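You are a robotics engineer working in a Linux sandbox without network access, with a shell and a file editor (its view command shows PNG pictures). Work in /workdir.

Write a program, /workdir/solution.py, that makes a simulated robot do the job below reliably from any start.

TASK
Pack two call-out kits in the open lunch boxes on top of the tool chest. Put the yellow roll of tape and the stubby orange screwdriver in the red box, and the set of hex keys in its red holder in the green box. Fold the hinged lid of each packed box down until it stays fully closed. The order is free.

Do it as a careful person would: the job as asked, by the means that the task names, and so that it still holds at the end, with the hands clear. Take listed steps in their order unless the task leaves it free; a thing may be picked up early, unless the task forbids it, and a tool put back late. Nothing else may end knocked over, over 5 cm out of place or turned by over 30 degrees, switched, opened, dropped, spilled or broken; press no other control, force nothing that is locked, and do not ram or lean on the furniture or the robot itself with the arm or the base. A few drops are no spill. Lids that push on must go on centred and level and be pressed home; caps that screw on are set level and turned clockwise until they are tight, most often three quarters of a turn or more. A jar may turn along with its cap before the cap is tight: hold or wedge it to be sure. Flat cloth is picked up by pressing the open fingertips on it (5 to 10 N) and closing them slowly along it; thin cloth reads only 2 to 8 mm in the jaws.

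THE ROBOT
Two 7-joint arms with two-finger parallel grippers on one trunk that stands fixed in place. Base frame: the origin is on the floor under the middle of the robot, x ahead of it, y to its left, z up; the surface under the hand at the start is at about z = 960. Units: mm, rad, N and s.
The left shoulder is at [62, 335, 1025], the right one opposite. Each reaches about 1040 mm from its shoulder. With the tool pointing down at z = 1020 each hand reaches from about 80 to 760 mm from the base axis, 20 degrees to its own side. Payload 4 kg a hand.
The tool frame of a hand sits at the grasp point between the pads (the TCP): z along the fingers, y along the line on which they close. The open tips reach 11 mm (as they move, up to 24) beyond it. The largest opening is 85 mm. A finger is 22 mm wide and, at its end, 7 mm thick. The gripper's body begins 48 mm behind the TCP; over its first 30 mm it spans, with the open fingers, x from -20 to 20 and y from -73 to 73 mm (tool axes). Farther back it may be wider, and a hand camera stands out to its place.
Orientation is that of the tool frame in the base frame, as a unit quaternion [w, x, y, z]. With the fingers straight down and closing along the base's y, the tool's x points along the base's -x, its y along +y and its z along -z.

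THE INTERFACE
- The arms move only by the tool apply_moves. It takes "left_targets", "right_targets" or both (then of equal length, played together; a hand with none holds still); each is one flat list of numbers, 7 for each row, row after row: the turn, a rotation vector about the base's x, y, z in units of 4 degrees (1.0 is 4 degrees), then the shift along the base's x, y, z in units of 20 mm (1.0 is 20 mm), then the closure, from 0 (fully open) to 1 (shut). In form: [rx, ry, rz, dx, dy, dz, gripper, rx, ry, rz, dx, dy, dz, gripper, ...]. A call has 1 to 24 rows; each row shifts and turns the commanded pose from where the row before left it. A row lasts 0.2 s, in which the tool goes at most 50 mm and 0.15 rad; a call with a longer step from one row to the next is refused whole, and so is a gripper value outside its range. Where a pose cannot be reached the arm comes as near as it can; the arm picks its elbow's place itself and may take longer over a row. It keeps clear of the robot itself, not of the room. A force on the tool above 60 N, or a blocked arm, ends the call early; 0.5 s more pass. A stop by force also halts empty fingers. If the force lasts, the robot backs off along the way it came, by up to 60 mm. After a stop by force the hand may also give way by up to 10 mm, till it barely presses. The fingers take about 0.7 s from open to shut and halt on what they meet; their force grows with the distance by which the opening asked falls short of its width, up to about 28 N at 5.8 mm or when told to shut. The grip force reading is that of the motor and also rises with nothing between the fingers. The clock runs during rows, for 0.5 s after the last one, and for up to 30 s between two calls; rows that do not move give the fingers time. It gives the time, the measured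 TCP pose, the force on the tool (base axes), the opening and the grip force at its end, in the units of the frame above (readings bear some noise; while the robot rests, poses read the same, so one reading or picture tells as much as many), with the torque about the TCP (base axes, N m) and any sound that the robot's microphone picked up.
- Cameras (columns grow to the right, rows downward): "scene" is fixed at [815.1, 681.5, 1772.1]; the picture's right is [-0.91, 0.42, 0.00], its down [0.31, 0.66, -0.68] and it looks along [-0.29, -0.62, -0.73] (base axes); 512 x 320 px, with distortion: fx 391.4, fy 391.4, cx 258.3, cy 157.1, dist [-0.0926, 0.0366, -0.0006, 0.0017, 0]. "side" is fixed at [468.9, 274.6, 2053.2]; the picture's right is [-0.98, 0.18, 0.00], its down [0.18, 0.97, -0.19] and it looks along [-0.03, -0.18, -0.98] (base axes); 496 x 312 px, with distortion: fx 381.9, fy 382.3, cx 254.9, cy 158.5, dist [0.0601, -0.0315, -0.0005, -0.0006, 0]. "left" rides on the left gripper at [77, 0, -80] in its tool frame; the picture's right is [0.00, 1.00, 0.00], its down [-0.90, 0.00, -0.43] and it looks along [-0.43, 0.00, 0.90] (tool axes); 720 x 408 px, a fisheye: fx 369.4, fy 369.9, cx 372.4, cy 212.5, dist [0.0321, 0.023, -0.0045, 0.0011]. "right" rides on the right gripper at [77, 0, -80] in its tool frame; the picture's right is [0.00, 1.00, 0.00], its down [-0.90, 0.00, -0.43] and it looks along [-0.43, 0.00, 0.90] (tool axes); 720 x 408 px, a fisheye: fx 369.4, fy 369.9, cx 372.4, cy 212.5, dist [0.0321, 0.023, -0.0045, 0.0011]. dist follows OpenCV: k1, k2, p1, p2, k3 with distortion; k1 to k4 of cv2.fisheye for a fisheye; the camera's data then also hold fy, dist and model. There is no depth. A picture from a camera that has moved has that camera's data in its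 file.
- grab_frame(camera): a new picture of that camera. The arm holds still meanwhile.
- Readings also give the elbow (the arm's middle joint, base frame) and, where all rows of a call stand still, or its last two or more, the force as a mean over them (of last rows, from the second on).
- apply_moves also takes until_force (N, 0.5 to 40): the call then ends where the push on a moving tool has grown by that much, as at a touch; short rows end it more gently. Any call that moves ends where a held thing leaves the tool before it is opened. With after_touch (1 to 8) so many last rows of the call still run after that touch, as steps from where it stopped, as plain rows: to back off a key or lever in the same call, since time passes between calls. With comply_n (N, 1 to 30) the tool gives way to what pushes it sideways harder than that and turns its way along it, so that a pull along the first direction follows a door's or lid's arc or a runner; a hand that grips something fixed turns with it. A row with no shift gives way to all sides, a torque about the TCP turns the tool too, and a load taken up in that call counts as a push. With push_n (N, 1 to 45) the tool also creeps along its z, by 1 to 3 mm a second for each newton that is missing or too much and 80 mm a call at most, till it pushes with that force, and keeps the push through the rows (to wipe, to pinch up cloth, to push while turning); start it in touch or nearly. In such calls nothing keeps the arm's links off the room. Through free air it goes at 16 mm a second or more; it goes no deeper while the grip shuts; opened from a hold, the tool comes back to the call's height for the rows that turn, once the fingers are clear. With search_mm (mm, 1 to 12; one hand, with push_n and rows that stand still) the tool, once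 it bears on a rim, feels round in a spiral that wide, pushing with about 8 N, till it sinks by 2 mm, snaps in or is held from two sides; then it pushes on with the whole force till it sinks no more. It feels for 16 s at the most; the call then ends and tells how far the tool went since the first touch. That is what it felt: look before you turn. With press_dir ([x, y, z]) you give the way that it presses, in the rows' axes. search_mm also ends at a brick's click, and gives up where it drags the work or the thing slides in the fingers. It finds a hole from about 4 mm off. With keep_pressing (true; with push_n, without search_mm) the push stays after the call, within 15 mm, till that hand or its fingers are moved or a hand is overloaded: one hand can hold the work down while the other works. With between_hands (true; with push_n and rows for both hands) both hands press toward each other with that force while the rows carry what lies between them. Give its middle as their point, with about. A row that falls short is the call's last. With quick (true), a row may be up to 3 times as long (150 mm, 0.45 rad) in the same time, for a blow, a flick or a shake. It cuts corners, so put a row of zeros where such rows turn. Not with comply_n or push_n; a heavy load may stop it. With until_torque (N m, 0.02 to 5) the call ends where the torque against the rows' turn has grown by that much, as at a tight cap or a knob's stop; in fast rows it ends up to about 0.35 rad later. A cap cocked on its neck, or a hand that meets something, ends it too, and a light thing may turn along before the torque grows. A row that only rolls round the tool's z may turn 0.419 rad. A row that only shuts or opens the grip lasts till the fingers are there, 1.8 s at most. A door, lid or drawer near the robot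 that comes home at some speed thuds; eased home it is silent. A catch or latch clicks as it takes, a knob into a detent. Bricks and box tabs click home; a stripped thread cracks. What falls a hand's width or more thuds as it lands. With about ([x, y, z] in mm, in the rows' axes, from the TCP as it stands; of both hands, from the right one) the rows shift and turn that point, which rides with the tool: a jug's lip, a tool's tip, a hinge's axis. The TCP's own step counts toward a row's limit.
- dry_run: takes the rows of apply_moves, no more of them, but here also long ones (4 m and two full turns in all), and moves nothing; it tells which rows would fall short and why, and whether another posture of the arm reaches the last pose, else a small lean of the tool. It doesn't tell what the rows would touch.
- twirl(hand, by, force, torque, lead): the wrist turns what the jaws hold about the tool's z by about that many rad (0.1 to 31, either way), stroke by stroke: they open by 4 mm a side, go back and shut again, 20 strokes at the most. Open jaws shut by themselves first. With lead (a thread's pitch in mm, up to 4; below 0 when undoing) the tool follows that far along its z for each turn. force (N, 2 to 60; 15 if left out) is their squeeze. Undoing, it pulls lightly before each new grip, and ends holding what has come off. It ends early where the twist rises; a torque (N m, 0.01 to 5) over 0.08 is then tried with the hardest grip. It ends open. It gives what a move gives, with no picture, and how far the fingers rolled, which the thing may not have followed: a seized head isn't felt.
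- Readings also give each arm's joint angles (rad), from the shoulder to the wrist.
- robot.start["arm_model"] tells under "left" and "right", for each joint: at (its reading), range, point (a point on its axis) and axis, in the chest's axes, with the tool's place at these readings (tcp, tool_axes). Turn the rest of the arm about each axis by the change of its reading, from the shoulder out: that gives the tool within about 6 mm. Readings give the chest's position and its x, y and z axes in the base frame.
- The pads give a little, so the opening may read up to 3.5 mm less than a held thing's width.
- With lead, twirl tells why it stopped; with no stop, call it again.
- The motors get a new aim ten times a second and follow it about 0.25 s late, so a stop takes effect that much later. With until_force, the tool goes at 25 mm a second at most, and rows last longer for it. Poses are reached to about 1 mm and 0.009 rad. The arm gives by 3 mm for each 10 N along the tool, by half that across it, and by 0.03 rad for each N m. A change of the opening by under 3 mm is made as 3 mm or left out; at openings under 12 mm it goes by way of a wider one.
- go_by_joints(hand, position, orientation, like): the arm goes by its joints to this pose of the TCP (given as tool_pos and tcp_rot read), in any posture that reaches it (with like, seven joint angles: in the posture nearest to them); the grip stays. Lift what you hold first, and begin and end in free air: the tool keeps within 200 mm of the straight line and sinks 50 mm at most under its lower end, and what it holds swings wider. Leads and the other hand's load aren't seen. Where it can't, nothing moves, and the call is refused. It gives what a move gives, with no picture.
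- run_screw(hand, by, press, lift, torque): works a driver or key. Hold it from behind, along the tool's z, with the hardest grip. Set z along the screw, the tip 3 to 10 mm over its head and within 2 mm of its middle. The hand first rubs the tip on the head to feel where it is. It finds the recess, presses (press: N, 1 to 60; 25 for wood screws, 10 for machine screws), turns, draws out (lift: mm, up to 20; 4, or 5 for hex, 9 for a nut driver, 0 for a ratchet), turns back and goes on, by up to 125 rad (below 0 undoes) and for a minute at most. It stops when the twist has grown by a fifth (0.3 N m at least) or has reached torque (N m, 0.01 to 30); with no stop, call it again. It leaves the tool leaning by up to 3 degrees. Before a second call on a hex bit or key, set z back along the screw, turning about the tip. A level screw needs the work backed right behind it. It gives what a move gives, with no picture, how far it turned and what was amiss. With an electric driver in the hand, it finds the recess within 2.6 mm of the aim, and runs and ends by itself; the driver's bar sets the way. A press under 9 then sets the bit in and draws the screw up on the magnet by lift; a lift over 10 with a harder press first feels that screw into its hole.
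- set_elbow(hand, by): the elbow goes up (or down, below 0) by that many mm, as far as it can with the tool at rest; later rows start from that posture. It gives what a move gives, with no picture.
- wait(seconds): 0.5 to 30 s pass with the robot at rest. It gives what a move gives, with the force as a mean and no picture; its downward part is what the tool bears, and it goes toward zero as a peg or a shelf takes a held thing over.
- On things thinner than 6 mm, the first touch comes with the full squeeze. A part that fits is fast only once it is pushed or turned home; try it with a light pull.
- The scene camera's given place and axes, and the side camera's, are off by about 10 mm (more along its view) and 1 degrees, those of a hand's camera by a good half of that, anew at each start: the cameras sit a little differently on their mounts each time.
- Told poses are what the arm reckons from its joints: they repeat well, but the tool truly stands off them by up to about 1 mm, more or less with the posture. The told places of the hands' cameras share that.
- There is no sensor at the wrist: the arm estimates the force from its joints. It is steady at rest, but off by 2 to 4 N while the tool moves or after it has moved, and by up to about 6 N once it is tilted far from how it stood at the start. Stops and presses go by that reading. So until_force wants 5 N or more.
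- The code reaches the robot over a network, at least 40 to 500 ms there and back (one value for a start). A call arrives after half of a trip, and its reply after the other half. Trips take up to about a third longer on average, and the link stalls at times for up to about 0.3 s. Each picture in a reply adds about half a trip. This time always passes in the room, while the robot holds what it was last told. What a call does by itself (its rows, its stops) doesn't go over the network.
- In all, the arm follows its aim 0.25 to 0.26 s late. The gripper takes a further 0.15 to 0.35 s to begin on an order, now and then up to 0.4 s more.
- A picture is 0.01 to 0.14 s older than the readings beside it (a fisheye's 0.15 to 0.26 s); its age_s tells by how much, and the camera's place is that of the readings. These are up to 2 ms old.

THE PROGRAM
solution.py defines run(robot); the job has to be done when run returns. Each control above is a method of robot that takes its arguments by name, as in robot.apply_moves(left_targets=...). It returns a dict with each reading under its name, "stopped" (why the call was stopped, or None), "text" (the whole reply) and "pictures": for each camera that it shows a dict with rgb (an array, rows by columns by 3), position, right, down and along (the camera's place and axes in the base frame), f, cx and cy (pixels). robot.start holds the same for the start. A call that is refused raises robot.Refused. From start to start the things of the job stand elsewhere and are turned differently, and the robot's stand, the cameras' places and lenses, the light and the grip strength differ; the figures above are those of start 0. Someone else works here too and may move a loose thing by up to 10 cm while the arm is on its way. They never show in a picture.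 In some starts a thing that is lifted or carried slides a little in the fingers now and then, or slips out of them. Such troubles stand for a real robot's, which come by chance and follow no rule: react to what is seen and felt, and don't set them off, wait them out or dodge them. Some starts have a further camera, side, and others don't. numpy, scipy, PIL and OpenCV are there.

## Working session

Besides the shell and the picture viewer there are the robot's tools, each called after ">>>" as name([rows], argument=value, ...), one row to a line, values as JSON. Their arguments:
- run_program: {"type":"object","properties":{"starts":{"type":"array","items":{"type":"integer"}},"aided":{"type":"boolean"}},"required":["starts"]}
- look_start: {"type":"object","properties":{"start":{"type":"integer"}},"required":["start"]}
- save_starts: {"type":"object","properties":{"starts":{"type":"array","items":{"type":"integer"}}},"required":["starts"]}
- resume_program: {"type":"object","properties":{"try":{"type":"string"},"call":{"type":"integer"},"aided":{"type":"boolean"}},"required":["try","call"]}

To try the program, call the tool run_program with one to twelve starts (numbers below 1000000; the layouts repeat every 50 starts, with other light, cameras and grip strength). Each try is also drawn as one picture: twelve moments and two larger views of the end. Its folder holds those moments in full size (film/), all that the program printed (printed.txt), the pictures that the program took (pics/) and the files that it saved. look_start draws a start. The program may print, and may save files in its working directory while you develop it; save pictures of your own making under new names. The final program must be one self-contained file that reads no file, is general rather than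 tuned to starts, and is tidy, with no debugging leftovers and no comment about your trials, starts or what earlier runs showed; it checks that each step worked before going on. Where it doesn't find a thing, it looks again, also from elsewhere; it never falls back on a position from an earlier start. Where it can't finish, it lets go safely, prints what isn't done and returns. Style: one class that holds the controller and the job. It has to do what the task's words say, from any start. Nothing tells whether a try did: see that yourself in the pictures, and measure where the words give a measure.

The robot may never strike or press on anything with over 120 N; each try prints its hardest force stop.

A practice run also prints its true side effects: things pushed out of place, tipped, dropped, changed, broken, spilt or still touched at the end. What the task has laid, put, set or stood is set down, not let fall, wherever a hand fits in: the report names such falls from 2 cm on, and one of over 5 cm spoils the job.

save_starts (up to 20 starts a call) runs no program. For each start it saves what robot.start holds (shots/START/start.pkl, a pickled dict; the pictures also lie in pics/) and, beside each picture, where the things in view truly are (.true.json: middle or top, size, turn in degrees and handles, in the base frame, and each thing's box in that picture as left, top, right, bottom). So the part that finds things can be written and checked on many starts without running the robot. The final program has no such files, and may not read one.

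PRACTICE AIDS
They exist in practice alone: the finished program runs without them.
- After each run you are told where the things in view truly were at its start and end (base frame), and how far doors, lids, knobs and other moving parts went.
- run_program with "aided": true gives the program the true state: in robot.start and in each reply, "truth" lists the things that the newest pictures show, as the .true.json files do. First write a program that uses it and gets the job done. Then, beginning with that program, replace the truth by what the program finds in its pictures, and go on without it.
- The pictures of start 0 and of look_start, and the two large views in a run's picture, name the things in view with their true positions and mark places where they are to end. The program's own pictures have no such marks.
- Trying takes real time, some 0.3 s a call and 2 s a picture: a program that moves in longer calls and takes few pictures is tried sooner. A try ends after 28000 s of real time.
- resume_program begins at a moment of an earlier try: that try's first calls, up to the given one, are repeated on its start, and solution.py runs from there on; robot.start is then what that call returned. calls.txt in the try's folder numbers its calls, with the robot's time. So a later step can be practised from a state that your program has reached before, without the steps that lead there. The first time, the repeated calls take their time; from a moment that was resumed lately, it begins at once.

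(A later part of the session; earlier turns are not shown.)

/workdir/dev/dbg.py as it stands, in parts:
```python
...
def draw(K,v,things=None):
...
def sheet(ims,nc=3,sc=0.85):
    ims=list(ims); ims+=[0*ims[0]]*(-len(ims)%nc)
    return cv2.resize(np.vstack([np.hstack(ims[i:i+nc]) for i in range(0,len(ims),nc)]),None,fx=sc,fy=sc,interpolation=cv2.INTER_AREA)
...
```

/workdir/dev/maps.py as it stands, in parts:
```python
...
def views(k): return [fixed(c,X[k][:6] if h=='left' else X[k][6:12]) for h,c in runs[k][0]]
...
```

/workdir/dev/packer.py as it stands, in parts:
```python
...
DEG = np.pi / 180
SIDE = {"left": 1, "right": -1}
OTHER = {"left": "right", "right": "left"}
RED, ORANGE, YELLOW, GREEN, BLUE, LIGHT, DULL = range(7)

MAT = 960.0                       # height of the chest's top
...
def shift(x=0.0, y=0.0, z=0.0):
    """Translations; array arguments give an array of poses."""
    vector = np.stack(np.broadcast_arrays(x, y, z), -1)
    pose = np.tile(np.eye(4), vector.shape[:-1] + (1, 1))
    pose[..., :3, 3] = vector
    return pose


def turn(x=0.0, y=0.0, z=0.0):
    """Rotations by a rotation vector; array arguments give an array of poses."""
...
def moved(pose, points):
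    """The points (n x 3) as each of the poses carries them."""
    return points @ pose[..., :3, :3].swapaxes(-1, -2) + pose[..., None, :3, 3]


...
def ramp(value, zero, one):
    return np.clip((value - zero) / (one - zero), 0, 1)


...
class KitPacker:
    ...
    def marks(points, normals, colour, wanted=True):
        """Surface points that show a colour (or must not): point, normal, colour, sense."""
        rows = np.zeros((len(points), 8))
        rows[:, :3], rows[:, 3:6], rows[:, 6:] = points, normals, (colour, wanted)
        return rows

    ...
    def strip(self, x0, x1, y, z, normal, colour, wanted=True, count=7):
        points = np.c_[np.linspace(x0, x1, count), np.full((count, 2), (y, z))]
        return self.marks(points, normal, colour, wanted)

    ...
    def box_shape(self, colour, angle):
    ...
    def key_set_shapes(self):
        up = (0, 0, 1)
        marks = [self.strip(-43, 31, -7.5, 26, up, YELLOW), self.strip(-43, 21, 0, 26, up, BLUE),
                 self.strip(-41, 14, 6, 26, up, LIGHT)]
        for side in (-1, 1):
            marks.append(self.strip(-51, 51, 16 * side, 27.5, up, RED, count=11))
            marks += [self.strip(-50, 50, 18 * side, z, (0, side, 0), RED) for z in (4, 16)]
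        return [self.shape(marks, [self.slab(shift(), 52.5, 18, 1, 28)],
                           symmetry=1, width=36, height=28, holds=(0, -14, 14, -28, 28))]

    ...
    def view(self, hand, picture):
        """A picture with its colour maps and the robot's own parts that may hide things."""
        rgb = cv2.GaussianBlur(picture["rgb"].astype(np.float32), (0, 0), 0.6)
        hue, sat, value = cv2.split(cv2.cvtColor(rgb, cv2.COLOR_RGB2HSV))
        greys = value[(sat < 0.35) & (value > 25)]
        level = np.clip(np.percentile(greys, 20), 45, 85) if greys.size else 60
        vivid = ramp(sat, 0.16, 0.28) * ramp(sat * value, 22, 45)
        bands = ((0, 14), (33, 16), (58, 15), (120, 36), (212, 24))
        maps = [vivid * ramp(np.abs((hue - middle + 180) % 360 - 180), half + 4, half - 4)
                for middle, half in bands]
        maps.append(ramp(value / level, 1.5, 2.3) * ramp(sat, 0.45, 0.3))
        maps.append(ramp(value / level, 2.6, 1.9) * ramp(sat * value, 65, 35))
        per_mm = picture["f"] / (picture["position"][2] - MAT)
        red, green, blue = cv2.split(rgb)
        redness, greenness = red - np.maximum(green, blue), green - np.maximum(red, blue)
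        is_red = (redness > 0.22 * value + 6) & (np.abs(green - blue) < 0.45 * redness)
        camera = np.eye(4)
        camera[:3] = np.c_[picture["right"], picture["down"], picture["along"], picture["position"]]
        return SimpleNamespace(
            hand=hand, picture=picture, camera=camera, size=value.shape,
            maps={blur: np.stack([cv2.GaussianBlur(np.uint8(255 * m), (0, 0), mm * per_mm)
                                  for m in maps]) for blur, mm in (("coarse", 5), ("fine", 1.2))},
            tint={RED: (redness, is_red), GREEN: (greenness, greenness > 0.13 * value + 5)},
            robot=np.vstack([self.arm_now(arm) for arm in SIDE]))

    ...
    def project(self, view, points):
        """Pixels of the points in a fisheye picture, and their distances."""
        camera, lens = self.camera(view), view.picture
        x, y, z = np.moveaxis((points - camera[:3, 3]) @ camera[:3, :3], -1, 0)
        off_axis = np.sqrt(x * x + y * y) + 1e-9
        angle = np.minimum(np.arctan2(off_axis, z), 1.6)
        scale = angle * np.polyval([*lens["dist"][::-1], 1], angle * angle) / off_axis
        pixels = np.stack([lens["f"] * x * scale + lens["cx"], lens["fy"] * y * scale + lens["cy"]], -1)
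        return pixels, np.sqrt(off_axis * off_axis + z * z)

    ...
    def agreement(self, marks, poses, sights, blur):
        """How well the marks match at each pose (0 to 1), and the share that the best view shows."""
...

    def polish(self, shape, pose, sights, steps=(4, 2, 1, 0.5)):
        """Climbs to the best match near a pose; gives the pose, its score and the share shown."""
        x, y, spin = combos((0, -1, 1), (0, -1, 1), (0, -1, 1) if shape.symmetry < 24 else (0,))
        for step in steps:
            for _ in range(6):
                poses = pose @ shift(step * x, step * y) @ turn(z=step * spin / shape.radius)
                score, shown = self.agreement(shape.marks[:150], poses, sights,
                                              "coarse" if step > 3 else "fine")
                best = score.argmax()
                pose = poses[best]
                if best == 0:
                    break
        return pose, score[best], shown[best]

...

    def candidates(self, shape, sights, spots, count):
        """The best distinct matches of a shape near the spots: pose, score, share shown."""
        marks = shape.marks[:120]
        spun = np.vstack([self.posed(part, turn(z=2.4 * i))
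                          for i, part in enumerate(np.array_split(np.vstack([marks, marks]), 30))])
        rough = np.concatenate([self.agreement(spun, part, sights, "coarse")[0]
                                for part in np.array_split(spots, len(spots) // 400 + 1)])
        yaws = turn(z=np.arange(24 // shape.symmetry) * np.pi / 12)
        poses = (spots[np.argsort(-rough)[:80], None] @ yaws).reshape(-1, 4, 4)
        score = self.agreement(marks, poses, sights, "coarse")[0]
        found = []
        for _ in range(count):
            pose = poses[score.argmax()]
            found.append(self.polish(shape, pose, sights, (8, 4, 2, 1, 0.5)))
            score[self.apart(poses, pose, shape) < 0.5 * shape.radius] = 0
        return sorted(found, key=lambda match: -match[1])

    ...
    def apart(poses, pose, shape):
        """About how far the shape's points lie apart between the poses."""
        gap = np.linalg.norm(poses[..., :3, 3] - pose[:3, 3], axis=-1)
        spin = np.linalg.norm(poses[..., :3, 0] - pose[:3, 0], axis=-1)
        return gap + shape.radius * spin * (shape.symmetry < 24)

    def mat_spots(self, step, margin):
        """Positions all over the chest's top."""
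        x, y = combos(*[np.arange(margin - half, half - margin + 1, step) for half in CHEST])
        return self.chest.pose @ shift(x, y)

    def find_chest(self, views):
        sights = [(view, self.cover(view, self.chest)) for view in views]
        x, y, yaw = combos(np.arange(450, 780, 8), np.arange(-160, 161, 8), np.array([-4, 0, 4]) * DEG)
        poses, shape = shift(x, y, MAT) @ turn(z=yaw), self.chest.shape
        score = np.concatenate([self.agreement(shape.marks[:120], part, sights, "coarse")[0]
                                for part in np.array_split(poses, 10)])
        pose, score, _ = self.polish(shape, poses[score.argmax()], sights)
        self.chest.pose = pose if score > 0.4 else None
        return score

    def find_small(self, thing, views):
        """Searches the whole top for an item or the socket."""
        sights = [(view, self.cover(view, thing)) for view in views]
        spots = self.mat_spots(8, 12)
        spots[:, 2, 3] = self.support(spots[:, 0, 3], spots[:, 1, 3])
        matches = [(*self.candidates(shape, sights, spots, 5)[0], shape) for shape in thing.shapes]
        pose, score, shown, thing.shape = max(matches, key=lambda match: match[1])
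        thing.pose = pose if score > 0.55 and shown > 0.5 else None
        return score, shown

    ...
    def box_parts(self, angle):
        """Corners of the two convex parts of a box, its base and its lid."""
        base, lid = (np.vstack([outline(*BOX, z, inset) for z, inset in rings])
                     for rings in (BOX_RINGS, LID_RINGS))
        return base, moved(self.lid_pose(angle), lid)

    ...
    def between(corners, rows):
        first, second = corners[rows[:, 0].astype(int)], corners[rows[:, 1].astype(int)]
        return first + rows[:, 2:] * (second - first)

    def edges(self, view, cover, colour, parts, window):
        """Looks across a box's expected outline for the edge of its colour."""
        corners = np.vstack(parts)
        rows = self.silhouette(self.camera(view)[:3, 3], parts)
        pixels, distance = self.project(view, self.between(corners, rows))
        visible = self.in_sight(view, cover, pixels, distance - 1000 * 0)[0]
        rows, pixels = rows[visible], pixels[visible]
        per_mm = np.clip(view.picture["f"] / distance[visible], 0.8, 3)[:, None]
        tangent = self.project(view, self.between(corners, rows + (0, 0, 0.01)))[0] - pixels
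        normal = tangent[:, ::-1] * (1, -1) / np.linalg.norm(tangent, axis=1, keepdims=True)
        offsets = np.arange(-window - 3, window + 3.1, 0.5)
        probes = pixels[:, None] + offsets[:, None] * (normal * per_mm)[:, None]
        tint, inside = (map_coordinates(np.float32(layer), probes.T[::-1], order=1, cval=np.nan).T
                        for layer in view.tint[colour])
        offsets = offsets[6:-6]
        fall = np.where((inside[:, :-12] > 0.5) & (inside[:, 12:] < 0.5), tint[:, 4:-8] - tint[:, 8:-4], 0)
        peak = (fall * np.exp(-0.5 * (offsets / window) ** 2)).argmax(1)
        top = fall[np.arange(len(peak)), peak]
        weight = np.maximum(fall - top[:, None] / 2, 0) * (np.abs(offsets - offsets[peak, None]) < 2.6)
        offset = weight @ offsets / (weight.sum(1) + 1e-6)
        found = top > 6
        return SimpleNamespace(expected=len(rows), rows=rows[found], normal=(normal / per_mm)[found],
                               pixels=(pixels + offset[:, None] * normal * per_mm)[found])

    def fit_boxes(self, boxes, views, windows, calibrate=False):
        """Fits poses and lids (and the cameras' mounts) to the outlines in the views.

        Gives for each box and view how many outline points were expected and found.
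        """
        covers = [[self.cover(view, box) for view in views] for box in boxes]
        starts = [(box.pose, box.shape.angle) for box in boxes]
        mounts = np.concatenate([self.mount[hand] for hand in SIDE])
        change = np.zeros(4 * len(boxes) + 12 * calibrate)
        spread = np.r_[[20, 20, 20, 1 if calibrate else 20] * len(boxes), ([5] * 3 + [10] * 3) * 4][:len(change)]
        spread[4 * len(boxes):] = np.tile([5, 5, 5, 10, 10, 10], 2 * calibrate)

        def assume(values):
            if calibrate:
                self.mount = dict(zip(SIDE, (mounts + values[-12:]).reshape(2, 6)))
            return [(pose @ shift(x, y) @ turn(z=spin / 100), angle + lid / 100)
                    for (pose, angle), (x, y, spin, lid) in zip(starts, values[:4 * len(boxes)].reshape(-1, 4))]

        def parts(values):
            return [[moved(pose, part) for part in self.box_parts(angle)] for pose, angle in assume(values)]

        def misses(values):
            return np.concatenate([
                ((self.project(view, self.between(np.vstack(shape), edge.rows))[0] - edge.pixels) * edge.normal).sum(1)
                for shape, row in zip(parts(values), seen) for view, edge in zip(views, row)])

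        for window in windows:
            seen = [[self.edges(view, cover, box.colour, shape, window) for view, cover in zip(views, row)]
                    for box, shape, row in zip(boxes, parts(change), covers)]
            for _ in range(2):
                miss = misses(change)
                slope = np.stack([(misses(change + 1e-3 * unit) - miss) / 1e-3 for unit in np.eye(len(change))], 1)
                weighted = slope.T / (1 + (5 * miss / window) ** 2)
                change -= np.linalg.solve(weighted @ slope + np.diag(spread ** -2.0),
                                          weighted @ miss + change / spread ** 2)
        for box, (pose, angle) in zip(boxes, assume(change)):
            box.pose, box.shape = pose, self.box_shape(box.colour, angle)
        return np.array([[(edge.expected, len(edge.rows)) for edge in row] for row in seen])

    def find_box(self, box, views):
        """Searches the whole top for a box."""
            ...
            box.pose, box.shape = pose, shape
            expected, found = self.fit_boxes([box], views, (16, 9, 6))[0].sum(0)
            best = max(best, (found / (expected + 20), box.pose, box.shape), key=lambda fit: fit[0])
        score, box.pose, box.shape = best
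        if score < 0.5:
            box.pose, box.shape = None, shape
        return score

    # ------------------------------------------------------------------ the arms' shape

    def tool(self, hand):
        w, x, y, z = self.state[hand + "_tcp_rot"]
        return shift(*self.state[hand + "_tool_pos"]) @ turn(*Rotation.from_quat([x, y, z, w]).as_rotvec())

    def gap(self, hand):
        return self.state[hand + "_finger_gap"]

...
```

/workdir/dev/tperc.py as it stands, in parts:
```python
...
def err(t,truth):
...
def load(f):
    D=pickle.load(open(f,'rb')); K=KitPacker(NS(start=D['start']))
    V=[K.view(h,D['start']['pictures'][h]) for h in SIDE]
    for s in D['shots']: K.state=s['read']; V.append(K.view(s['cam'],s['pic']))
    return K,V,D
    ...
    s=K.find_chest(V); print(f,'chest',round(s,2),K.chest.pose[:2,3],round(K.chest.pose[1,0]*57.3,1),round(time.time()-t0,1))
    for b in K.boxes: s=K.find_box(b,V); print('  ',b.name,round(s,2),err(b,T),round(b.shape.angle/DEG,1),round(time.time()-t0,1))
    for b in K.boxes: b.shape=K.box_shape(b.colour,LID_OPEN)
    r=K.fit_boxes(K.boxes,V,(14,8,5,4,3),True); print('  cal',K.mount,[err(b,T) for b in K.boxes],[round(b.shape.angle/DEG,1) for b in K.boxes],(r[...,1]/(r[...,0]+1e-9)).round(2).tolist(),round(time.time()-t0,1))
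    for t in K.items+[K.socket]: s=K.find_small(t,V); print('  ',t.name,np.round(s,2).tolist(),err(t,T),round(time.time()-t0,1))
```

View /tmp/a.png

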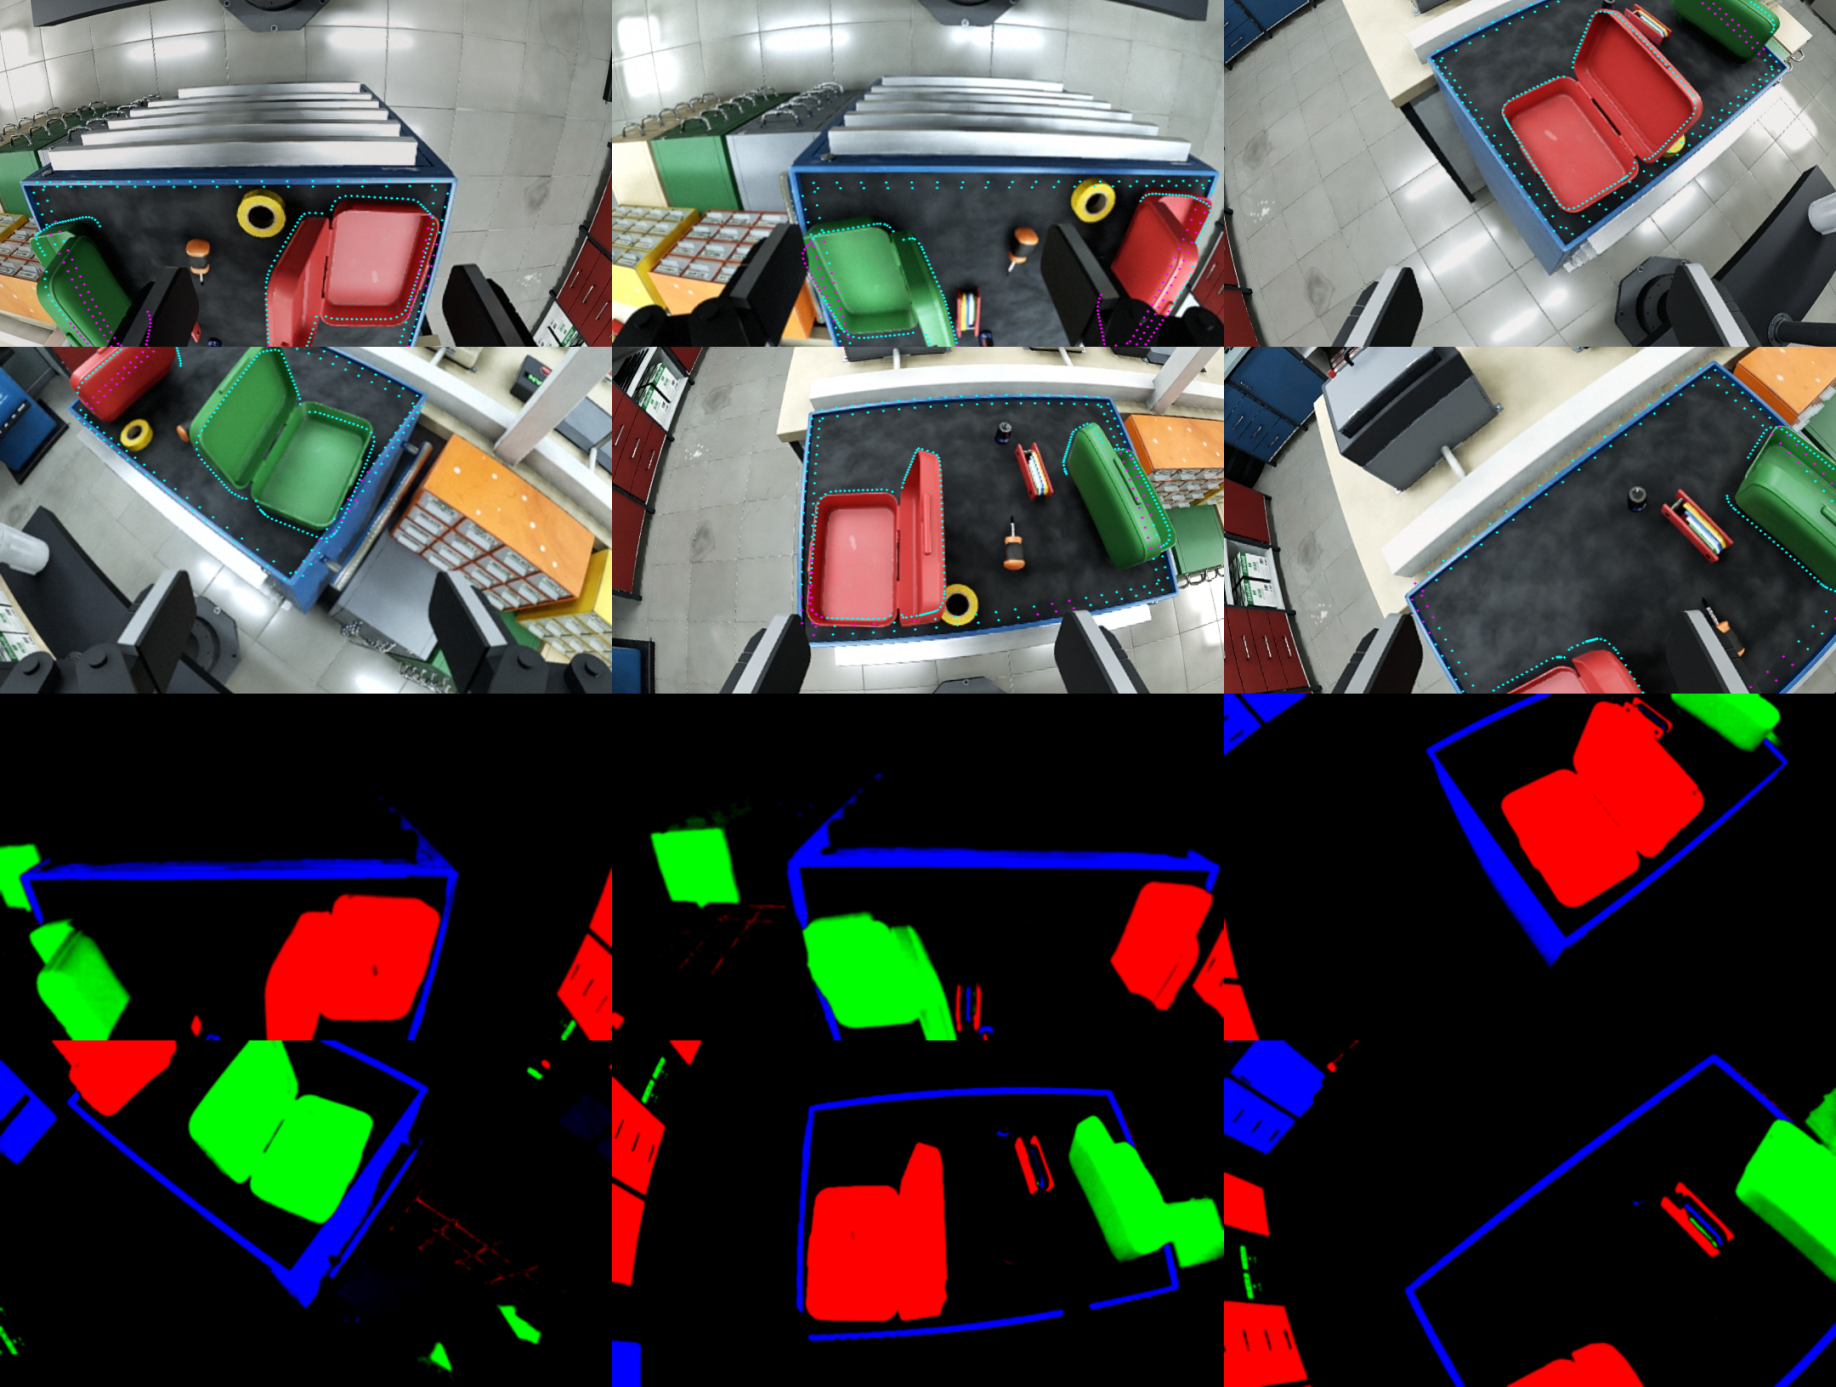

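```bash
cd /workdir/dev; python3 - <<'E'
s=open('packer.py').read()
a=s.index('    def fit_boxes'); b=s.index('    # ------------------------------------------------------------------ the arms')
s=s[:a]+'''    def fit_boxes(self, boxes, views, windows, calibrate=False):
        """Fits poses and lids (and the cameras' mounts) to the outlines in the views.

        Gives for each box and view how many outline points were expected and found.
        """
        covers = [[self.cover(view, box) for view in views] for box in boxes]
        starts = [(box.pose, box.shape.angle) for box in boxes]
        values = np.zeros(4 * len(boxes))
        spread = np.tile([20.0, 20, 20, 1 if calibrate else 10], len(boxes))
        if calibrate:
            values = np.concatenate([values, *self.mount.values()])
            spread = np.concatenate([spread, np.tile([5, 5, 5, 10, 10, 10], 2)])

        def assume(values):
            if calibrate:
                self.mount = dict(zip(SIDE, values[-12:].reshape(2, 6)))
            changes = values[:4 * len(boxes)].reshape(-1, 4)
            return [(pose @ shift(x, y) @ turn(z=spin / 100), angle + lid / 100)
                    for (pose, angle), (x, y, spin, lid) in zip(starts, changes)]

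        def parts(values):
            return [[moved(pose, part) for part in self.box_parts(angle)]
                    for pose, angle in assume(values)]

        def misses(values):
            result = []
            for shape, row in zip(parts(values), seen):
                for view, edge in zip(views, row):
                    pixels = self.project(view, self.between(np.vstack(shape), edge.rows))[0]
                    result.append(((pixels - edge.pixels) * edge.normal).sum(1))
            return np.concatenate(result)

        for window in windows:
            seen = [[self.edges(view, cover, box.colour, shape, window)
                     for view, cover in zip(views, row)]
                    for box, shape, row in zip(boxes, parts(values), covers)]
            miss = misses(values)
            slope = np.stack([misses(values + 1e-3 * unit) - miss for unit in np.eye(len(values))], 1) / 1e-3
            step = np.zeros(len(values))
            for _ in range(4):
                weighted = slope.T / (1 + (4 * (miss + slope @ step) / window) ** 2)
                step = -np.linalg.solve(weighted @ slope + np.diag(spread ** -2),
                                        weighted @ miss + values / spread ** 2)
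            values = values + step
        for box, (pose, angle) in zip(boxes, assume(values)):
            box.pose, box.shape = pose, self.box_shape(box.colour, angle)
        return np.array([[(edge.expected, len(edge.rows)) for edge in row] for row in seen])

    def find_box(self, box, views, calibrate=False):
        """Searches the whole top for a box."""
        sights = [(view, self.cover(view, box)) for view in views]
        shape, mount = box.shape, self.mount
        fits = [(0.6, None, shape, mount)]
        for pose, _, _ in self.candidates(shape, sights, self.mat_spots(20, 40), 4):
            box.pose, box.shape, self.mount = pose, shape, mount
            expected, found = self.fit_boxes([box], views, (30, 20, 14, 8, 5, 4), calibrate)[0].sum(0)
            fits.append((found / (expected + 20), box.pose, box.shape, self.mount))
        score, box.pose, box.shape, self.mount = max(fits, key=lambda fit: fit[0])
        return score

'''+s[b:]
s=s.replace("distance - 1000 * 0","distance")
open('packer.py','w').write(s)
s=open('tperc.py').read()
s=s.replace("s=K.find_box(b,V); print('  ',b.name,round(s,2),err(b,T),round(b.shape.angle/DEG,1),round(time.time()-t0,1))","s=K.find_box(b,V,True); print('  ',b.name,round(s,2),err(b,T),round(b.shape.angle/DEG,1),end='')")
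s=s.replace("(14,8,5,4,3),True); print('  cal',K.mount,[err(b,T) for b in K.boxes],[round(b.shape.angle/DEG,1) for b in K.boxes],(r[...,1]/(r[...,0]+1e-9)).round(2).tolist(),round(time.time()-t0,1))","(10,6,4,3),True); print('\\n   cal',*K.mount.values(),*[err(b,T) for b in K.boxes],(r[...,1]+5).astype(int).tolist() and ((r[...,1]+5)/(r[...,0]+5)).min(1).round(2).tolist(),round(time.time()-t0,1))")
s=s.replace("print('  ',t.name,np.round(s,2).tolist(),err(t,T),round(time.time()-t0,1))","print('  ',t.name,round(s[0],2),err(t,T),end='')\n    print()")
open('tperc.py','w').write(s)
E
export OMP_NUM_THREADS=1; python3 tperc.py 0 6 > /tmp/o1 & python3 tperc.py 6 11 >/tmp/o2; wait; cat /tmp/o1 /tmp/o2
```

```text
../runs/007_start0/survey.pkl chest 0.69 [610.   51.5] -0.3 0.7
   red box 0.93 [ 0.2 -0.1  0.1] 104.6   green box 0.96 [ 0.  -0.3  0.3] 104.6
   cal [ 2.  -0.1  6.  -2.6  1.3  9.7] [ -4.3  -3.5  -0.2   4.1  11.5 -10.3] [ 0.6 -0.4  0.1] [0.5 0.4 0.3] [0.6, 0.89] 3.4
   tape 0.98 [1.  0.5 0. ]   screwdriver 0.85 [-0.1  0.4  0.6]   hex key set 0.77 [-0.3  1.3 -1.1]   socket 0.86 [0.9 1.4 0. ]
../runs/007_start7/survey.pkl chest 0.64 [663.    3.1] 0.1 0.7
   red box 0.93 [-1.1 -0.1 -0.1] 104.8   green box 0.92 [ 0.5  1.9 -0.1] 105.2
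   cal [-0.9 -2.  17.8  6.4 -1.   4.3] [  0.5   6.7  11.9 -10.8  11.4  -9.1] [-1.2  0.1 -0.1] [-0.2  1.5 -0.3] [0.58, 0.85] 3.2
   tape 0.98 [-0.2  0.6  0. ]   screwdriver 0.88 [ 0.   0.5 -0.6]   hex key set 0.83 [-1.6  1.1  0.4]   socket 0.84 [-0.9  1.9  0. ]
../runs/007_start8/survey.pkl chest 0.77 [608.   47.5] -0.0 0.6
   red box 0.91 [-3.3  0.8  0.2] 104.5   green box 0.96 [ 1.  -0.8 -0.3] 105.8
   cal [-3.3  3.3  1.2 10.5  3.6 -9.5] [-2.  -3.   6.3 -9.6 -2.4 -4.1] [-1.7  0.1  0.2] [ 1.  -0.5 -0.3] [0.43, 0.83] 3.1
   tape 0.95 [-1.5 -0.  -0. ]   screwdriver 0.81 [-1.6  0.6  0.7]   hex key set 0.74 [-0.  -0.8  0.9]   socket 0.85 [-0. -0.  0.]
../runs/008_start52/survey.pkl chest 0.6 [663.   51.5] -0.6 0.5
   red box 0.9 [ 0.3 -0.   0.1] 105.0   green box 0.96 [ 0.8  0.  -0.3] 105.1
   cal [ -1.1   4.3   1.1   2.3   4.9 -10.6] [ -2.1   5.8   3.7 -12.1   5.8  -1.7] [ 0.3 -0.1  0.1] [ 0.6  0.3 -0.3] [0.67, 0.89] 2.5
   tape 0.94 [ 1.  -0.2 -0. ]   screwdriver 0.92 [ 1.   1.9 -0.4]   hex key set 0.9 [ 0.3 -0.4  0.2]   socket 0.87 [1.4 1.3 0. ]
../runs/008_start53/survey.pkl chest 0.64 [659.5 -47. ] -0.5 0.5
   red box 0.93 [-0.9  0.7  0.1] 105.1   green box 0.96 [-0.4  0.  -0.3] 105.0
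   cal [  1.6   6.   -3.7   0.5  -0.7 -10.1] [ 4.7  1.1 -4.2  5.6 -5.7 -4.5] [-0.9  0.6  0.1] [-0.4  0.1 -0.3] [0.73, 0.93] 2.5
   tape 0.9 [ 0.6  0.9 -0. ]   screwdriver 0.89 [-1.4  0.3 -0.1]   hex key set 0.85 [-0.7  1.  -0.3]   socket 0.73 [0.5 2.2 0. ]
../runs/008_start55/survey.pkl chest 0.76 [607.5  -5. ] 0.0 0.5
   red box 0.93 [-1.5 -0.4  0.1] 105.1   green box 0.97 [ 0.  -0.9 -0.3] 104.8
   cal [-5.3 -2.2  7.3 -4.4 -2.8 -3.6] [-3.2 -4.2  7.  -6.2 -5.4 -4.6] [-1.1 -0.9  0. ] [ 0.6 -0.5  0. ] [0.93, 0.96] 2.5
   tape 0.9 [ 0.5 -1.5  0. ]   screwdriver 0.88 [ 0.7 -0.1  1.1]   hex key set 0.9 [-0.5 -0.6  0.6]   socket 0.66 [-156.5  333.5    0. ]
../runs/008_start59/survey.pkl chest 0.67 [659.5   1. ] -1.0 0.6
   red box 0.9 [ 0.3 -1.  -0.1] 104.7   green box 0.9 [ 0.1 -0.  -0.3] 104.9
   cal [ 6.8 -6.   4.7  4.2 -2.8 -0. ] [ 1.5 -2.4  5.8  3.9  4.8 -9.2] [ 0.4 -0.8 -0.1] [ 0.2  0.3 -0.2] [0.54, 0.46] 2.8
   tape 0.97 [ 1.7 -0.6 -0. ]   screwdriver 0.88 [-0.1 -0.   1. ]   hex key set 0.92 [1.4 0.2 0.1]   socket 0.89 [1.  0.3 0. ]
../runs/008_start72/survey.pkl chest 0.7 [657.  -3.] -0.0 0.6
   red box 0.93 [-0.6  0.6 -0.1] 104.7   green box 0.6 LOST 105.0Traceback (most recent call last):
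  File "/workdir/dev/tperc.py", line 27, in <module>
    r=K.fit_boxes(K.boxes,V,(10,6,4,3),True); print('\n   cal',*K.mount.values(),*[err(b,T) for b in K.boxes],(r[...,1]+5).astype(int).tolist() and ((r[...,1]+5)/(r[...,0]+5)).min(1).round(2).tolist(),round(time.time()-t0,1))
  File "/workdir/dev/packer.py", line 490, in fit_boxes
    for box, shape, row in zip(boxes, parts(values), covers)]
                                      ~~~~~^^^^^^^^
  File "/workdir/dev/packer.py", line 477, in parts
    for pose, angle in assume(values)]
                       ~~~~~~^^^^^^^^
  File "/workdir/dev/packer.py", line 472, in assume
    return [(pose @ shift(x, y) @ turn(z=spin / 100), angle + lid / 100)
             ~~~~~^~~~~~~~~~~~~
ValueError: matmul: Input operand 0 does not have enough dimensions (has 0, gufunc core with signature (n?,k),(k,m?)->(n?,m?) requires 1)
```

```bash
cd /workdir/dev; cat > d2.py <<'E'
from dbg import *
F=sorted(glob.glob('../runs/00[78]*/survey.pkl'))
K,V,D=load(F[7]); K.find_chest(V); K.find_box(K.boxes[0],V,True); box=K.boxes[1]
sights=[(v,K.cover(v,box)) for v in V]; shape=box.shape
for pose,s,sh in K.candidates(shape,sights,K.mat_spots(20,40),6):
    box.pose=pose; print(round(s,2),sh,err(box,D['truth']))
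t=min([x for x in D['truth'] if x['name']=='lunch box'],key=lambda x:x['centre'][1]); print(K.polish(shape,shift(*t['centre'][:2],960)@turn(z=t['yaw']*DEG),sights))
K,V,D=load(F[5]); K.find_chest(V); [K.find_box(b,V,True) for b in K.boxes]; [K.find_small(t,V) for t in K.items]
box=K.socket; sights=[(v,K.cover(v,box)) for v in V]; shape=box.shape
for pose,s,sh in K.candidates(shape,sights,K.mat_spots(8,12),6):
    box.pose=pose; print(round(s,2),sh,err(box,D['truth']))
t=[x for x in D['truth'] if x['name']=='wheel socket'][0]; box.pose,s,sh=K.polish(shape,shift(*t['centre'][:2],960),sights); print(s,sh)
cv2.imwrite('/tmp/a.png',sheet([draw(K,v,K.items+[box]) for v in V[2:]]+[cv2.merge([v.maps['fine'][DULL]//3,v.maps['fine'][LIGHT],v.maps['fine'][ORANGE]]) for v in V[2:]]))
E
OMP_NUM_THREADS=1 python3 d2.py
```

```text
0.85 0.9999999933333334 [  63.9 -116.1  118.5]
0.85 0.9999999933333334 [  62.5 -116.   118.7]
0.85 0.9999999933333334 [  64.2 -116.4  117.9]
0.83 0.9999999933333334 [ 120.9   19.8 -126.3]
0.82 0.9999999933333334 [  79.6  -26.2 -178.8]
0.82 0.9999999933333334 [ 74.  -77.5 137.8]
(array([[  -0.3,    0.9,    0. ,  717.7],
       [  -0.9,   -0.3,    0. , -200.3],
       [   0. ,    0. ,    1. ,  960. ],
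       [   0. ,    0. ,    0. ,    1. ]]), np.float64(0.8971988893371651), np.float64(0.9999999933333334))
0.67 0.6083302570395459 [-157.  331.    0.]
0.67 0.6083302570395459 [-157.  331.    0.]
0.63 0.9999999693071555 [-303.5  253.     0. ]
0.63 0.9999999693071555 [-303.5  253.     0. ]
0.59 0.9999999692052028 [-295.   345.5    0. ]
0.59 0.9999999691822342 [-313.  338.    0.]
0.7776501944362518 0.9999999693070638
```

View /tmp/a.png

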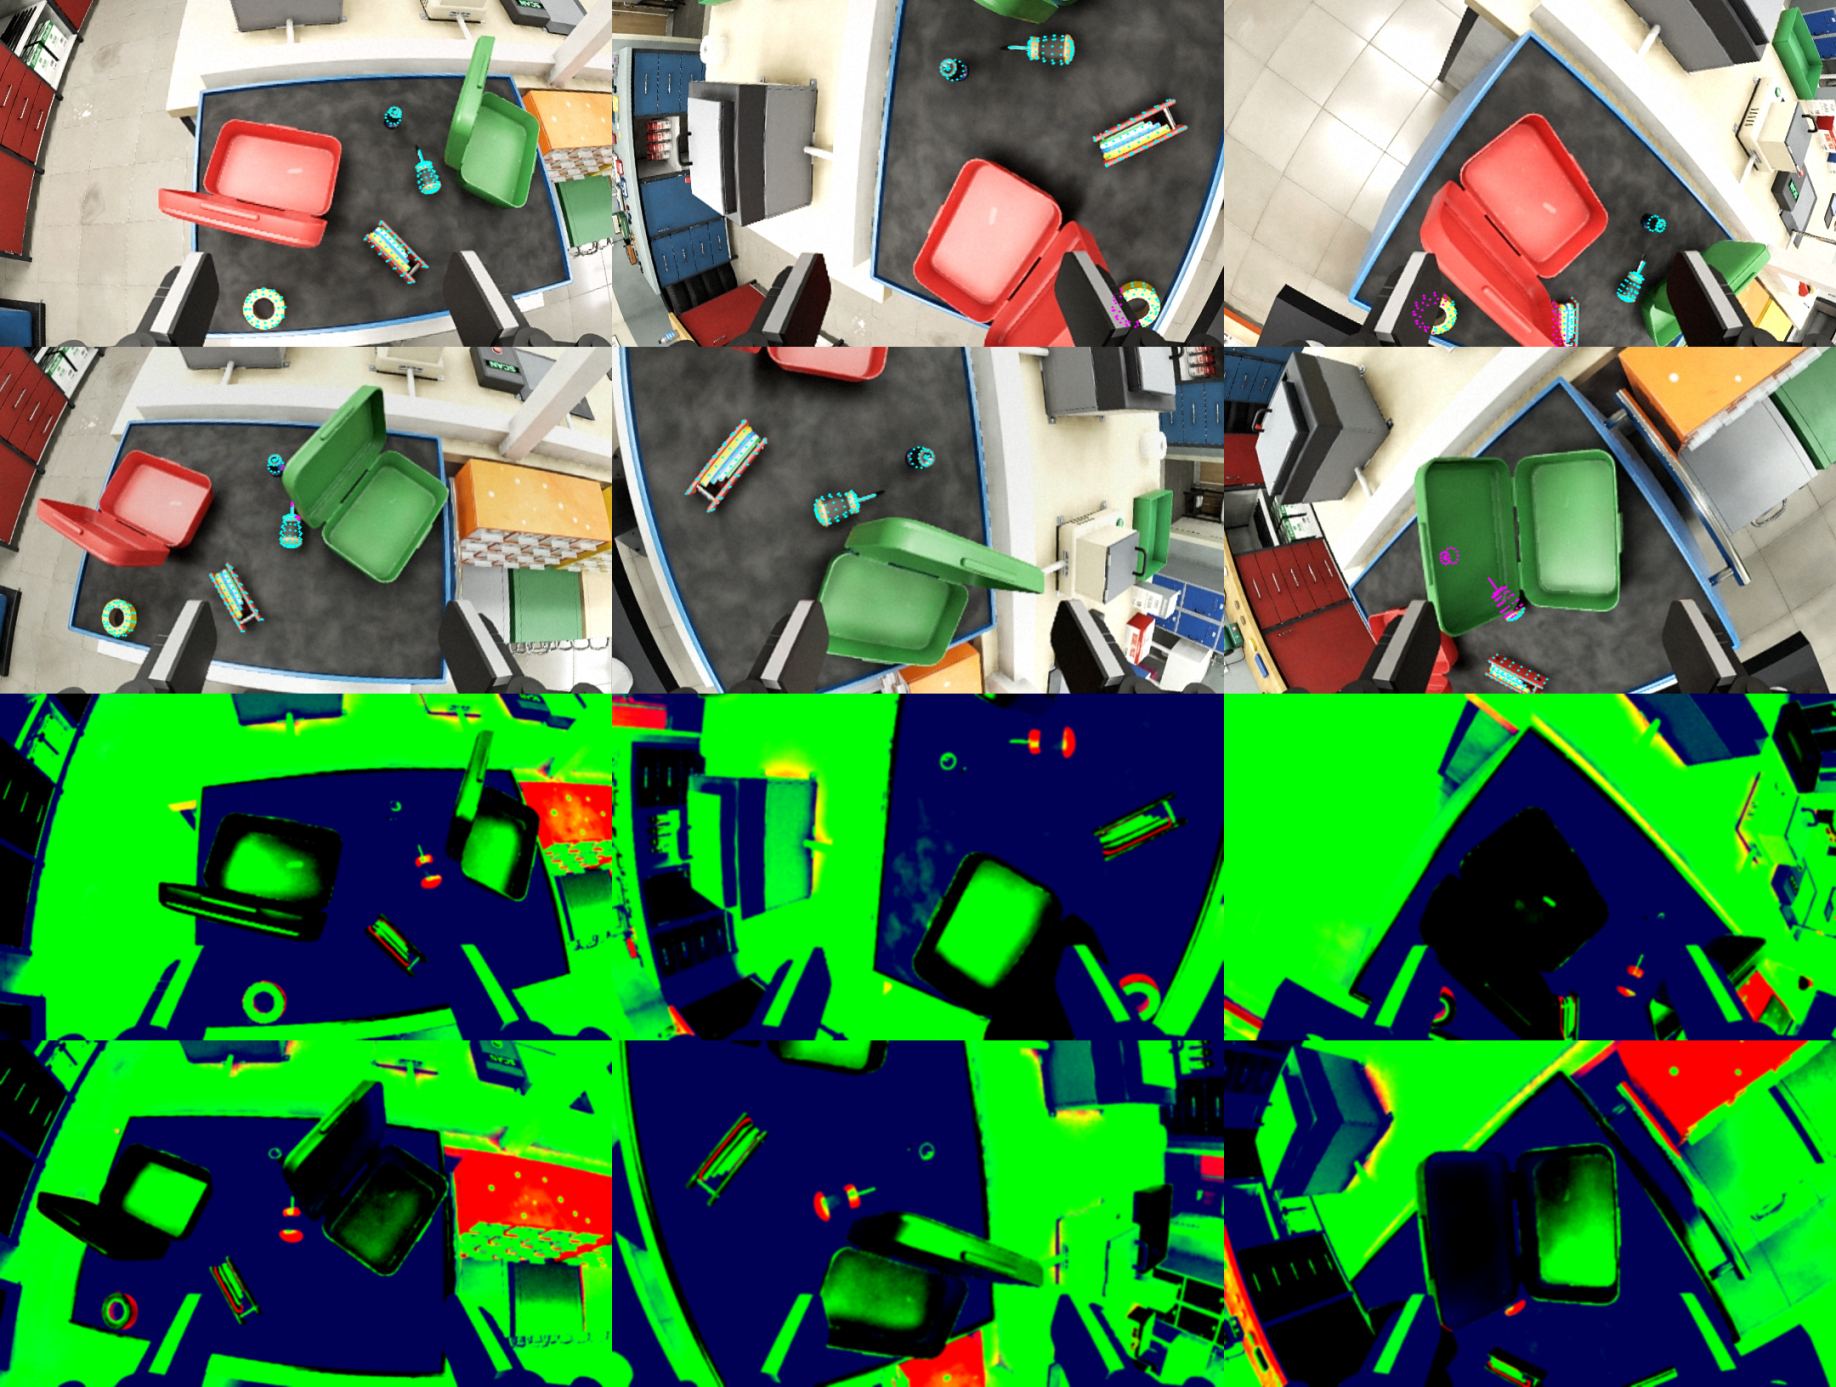

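```bash
cd /workdir/dev; python3 - <<'E'
s=open('packer.py').read()
s=s.replace("BLUE, LIGHT, DULL","BLUE, STEEL, DULL").replace("LIGHT","STEEL")
s=s.replace('''        maps.append(ramp(value / level, 1.5, 2.3) * ramp(sat, 0.45, 0.3))
''','''        per_mm = picture["f"] / (picture["position"][2] - MAT)
        disc = cv2.getStructuringElement(cv2.MORPH_ELLIPSE, (int(7 * per_mm) * 2 + 1,) * 2)
        line = np.maximum(cv2.morphologyEx(value, cv2.MORPH_TOPHAT, disc),
                          cv2.morphologyEx(sat * value, cv2.MORPH_BLACKHAT, disc))
        maps.append(ramp(line, 15, 45) * ramp(sat, 0.45, 0.3))
''')
s=s.replace('''65, 35))
        per_mm = picture["f"] / (picture["position"][2] - MAT)
''','''65, 35))
''')
s=s.replace('''self.strip(-43, 21, 0, 26, up, BLUE),
                 self.strip(-41, 14, 6, 26, up, STEEL)]''','''self.strip(-43, 21, 0, 26, up, BLUE)]''')
s=s.replace("def candidates(self, shape, sights, spots, count):","def candidates(self, shape, sights, spots, keep, count):")
s=s.replace('''        poses = (spots[np.argsort(-rough)[:80], None] @ yaws).reshape(-1, 4, 4)
        score = self.agreement(marks, poses, sights, "coarse")[0]
        found = []
        for _ in range(count):
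            pose = poses[score.argmax()]
            found.append(self.polish(shape, pose, sights, (8, 4, 2, 1, 0.5)))
            score[self.apart(poses, pose, shape) < 0.5 * shape.radius] = 0
''','''        poses = (spots[np.argsort(-rough)[:keep], None] @ yaws).reshape(-1, 4, 4)
        score = self.rough_scores(marks, poses, sights)
        found = []
        for _ in range(count):
            first = poses[score.argmax()]
            match = self.polish(shape, first, sights, (8, 4, 2, 1, 0.5))
            if all(self.apart(match[0], other[0], shape) > 0.2 * shape.radius for other in found):
                found.append(match)
            for pose in (first, match[0]):
                score[self.apart(poses, pose, shape) < 0.5 * shape.radius] = 0
''')
s=s.replace('''        rough = np.concatenate([self.agreement(spun, part, sights, "coarse")[0]
                                for part in np.array_split(spots, len(spots) // 400 + 1)])
''','''        rough = self.rough_scores(spun, spots, sights)
''')
s=s.replace('''        score = np.concatenate([self.agreement(shape.marks[:120], part, sights, "coarse")[0]
                                for part in np.array_split(poses, 10)])
''','''        score = self.rough_scores(shape.marks[:120], poses, sights)
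''')
s=s.replace('''    def polish(self''','''    def rough_scores(self, marks, poses, sights):
        return np.concatenate([self.agreement(marks, part, sights, "coarse")[0]
                               for part in np.array_split(poses, len(poses) // 300 + 1)])

    def polish(self''')
s=s.replace("self.candidates(shape, sights, spots, 5)[0]","self.candidates(shape, sights, spots, 150, 8)[0]")
s=s.replace("self.candidates(shape, sights, self.mat_spots(20, 40), 4):","self.candidates(shape, sights, self.mat_spots(20, 50), 500, 10)[:4]:")
open('packer.py','w').write(s)
E
export OMP_NUM_THREADS=1; python3 tperc.py 0 6 > /tmp/o1 & python3 tperc.py 6 11 >/tmp/o2; wait; cat /tmp/o1 /tmp/o2 | grep -v cal
```

```text
../runs/007_start0/survey.pkl chest 0.69 [610.   51.5] -0.3 0.8
   red box 0.93 [ 0.2 -0.1  0.1] 104.6   green box 0.96 [ 0.  -0.3  0.3] 104.6
   tape 0.98 [1.  0.5 0. ]   screwdriver 0.88 [-0.7  0.9 -0.3]   hex key set 0.71 [ 0.5  1.  -0.5]   socket 0.91 [1.9 1.4 0. ]
../runs/007_start7/survey.pkl chest 0.64 [663.    3.1] 0.1 0.8
   red box 0.93 [-1.1 -0.1 -0.1] 104.8   green box 0.92 [ 0.5  1.9 -0.1] 105.2
   tape 0.98 [-0.2  0.6  0. ]   screwdriver 0.91 [ 0.1  1.1 -1. ]   hex key set 0.79 [-2.7  1.2 -0.1]   socket 0.92 [-0.9  1.9  0. ]
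../runs/007_start8/survey.pkl chest 0.77 [608.   47.5] -0.0 0.8
   red box 0.91 [-3.3  0.8  0.2] 104.5   green box 0.96 [ 1.  -0.8 -0.3] 105.8
   tape 0.95 [-1.5 -0.  -0. ]   screwdriver 0.86 [-2.2  0.1 -1.5]   hex key set 0.68 [-0.1 -1.2  0.4]   socket 0.93 [-0.5 -0.   0. ]
../runs/008_start52/survey.pkl chest 0.6 [663.   51.5] -0.6 0.6
   red box 0.9 [ 0.3 -0.   0.1] 105.0   green box 0.96 [ 0.8  0.  -0.3] 105.1
   tape 0.94 [ 1.  -0.2 -0. ]   screwdriver 0.94 [ 1.   1.9 -0.4]   hex key set 0.86 [ 0.6 -0.3  0.2]   socket 0.93 [1.4 1.3 0. ]
../runs/008_start53/survey.pkl chest 0.64 [659.5 -47. ] -0.5 0.6
   red box 0.93 [-0.9  0.7  0.1] 105.1   green box 0.96 [-0.4  0.  -0.3] 105.0
   tape 0.9 [ 0.6  0.9 -0. ]   screwdriver 0.92 [-2.3 -0.1 -1.8]   hex key set 0.82 [-0.9  0.9  0.2]   socket 0.81 [0.  2.2 0. ]
../runs/008_start55/survey.pkl chest 0.76 [607.5  -5. ] 0.0 0.5
   red box 0.93 [-1.5 -0.4  0.1] 105.1   green box 0.97 [ 0.  -0.9 -0.3] 104.8
   tape 0.9 [ 0.5 -1.5  0. ]   screwdriver 0.92 [ 0.8 -0.3  1.3]   hex key set 0.87 [-0.6 -0.5  0.6]   socket 0.93 [-0.  -0.5  0. ]
../runs/008_start59/survey.pkl chest 0.67 [659.5   1. ] -1.0 0.7
   red box 0.9 [ 0.3 -1.  -0.1] 104.7   green box 0.92 [ 0.  -0.4 -0.7] 104.9
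   tape 0.97 [ 1.2 -0.6 -0. ]   screwdriver 0.9 [-0.3 -0.4  0.9]   hex key set 0.89 [ 1.5  0.4 -0.5]   socket 0.96 [0.5 0.3 0. ]
../runs/008_start72/survey.pkl chest 0.7 [657.  -3.] -0.0 0.7
   red box 0.93 [-0.6  0.6 -0.1] 104.7   green box 0.94 [0.7 0.8 0.4] 103.9
   tape 0.95 [ 0.5  0.5 -0. ]   screwdriver 0.88 [-0.   1.5  0. ]   hex key set 0.78 [-0.9  2.  -0.2]   socket 0.91 [0.5 1.  0. ]
../runs/008_start73/survey.pkl chest 0.66 [608.  -50.5] -0.2 0.6
   red box 0.95 [-0.1 -0.4  0.5] 105.0   green box 0.96 [ 0.7 -1.4 -0.2] 105.0
   tape 0.97 [ 1.8 -1.1  0. ]   screwdriver 0.93 [ 3.3 -0.8 -1.7]   hex key set 0.86 [ 0.6 -1.2  1. ]   socket 0.93 [0.5 0.4 0. ]
../runs/008_start76/survey.pkl chest 0.66 [606.5  50.5] 0.9 0.6
   red box 0.85 [-1.7  0.1  0.1] 104.8   green box 0.97 [-0.  -0.2  0.1] 105.3
   tape 0.75 [-1.4 -1.   0. ]   screwdriver 0.89 [-0.4  1.5  2.5]   hex key set 0.83 [ 0.4 -1.4  0.7]   socket 0.78 [0.5 1.1 0. ]
../runs/008_start81/survey.pkl chest 0.75 [659.   -1.5] 0.1 0.6
   red box 0.89 [-0.8 -1.1 -0. ] 104.7   green box 0.96 [-0.9 -0.6 -0.1] 104.9
   tape 0.82 [-0.5 -0.6  0. ]   screwdriver 0.87 [ 1.2 -0.1 -1.2]   hex key set 0.89 [-1.7 -0.6 -0.5]   socket 0.89 [-1.  -0.3  0. ]
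```

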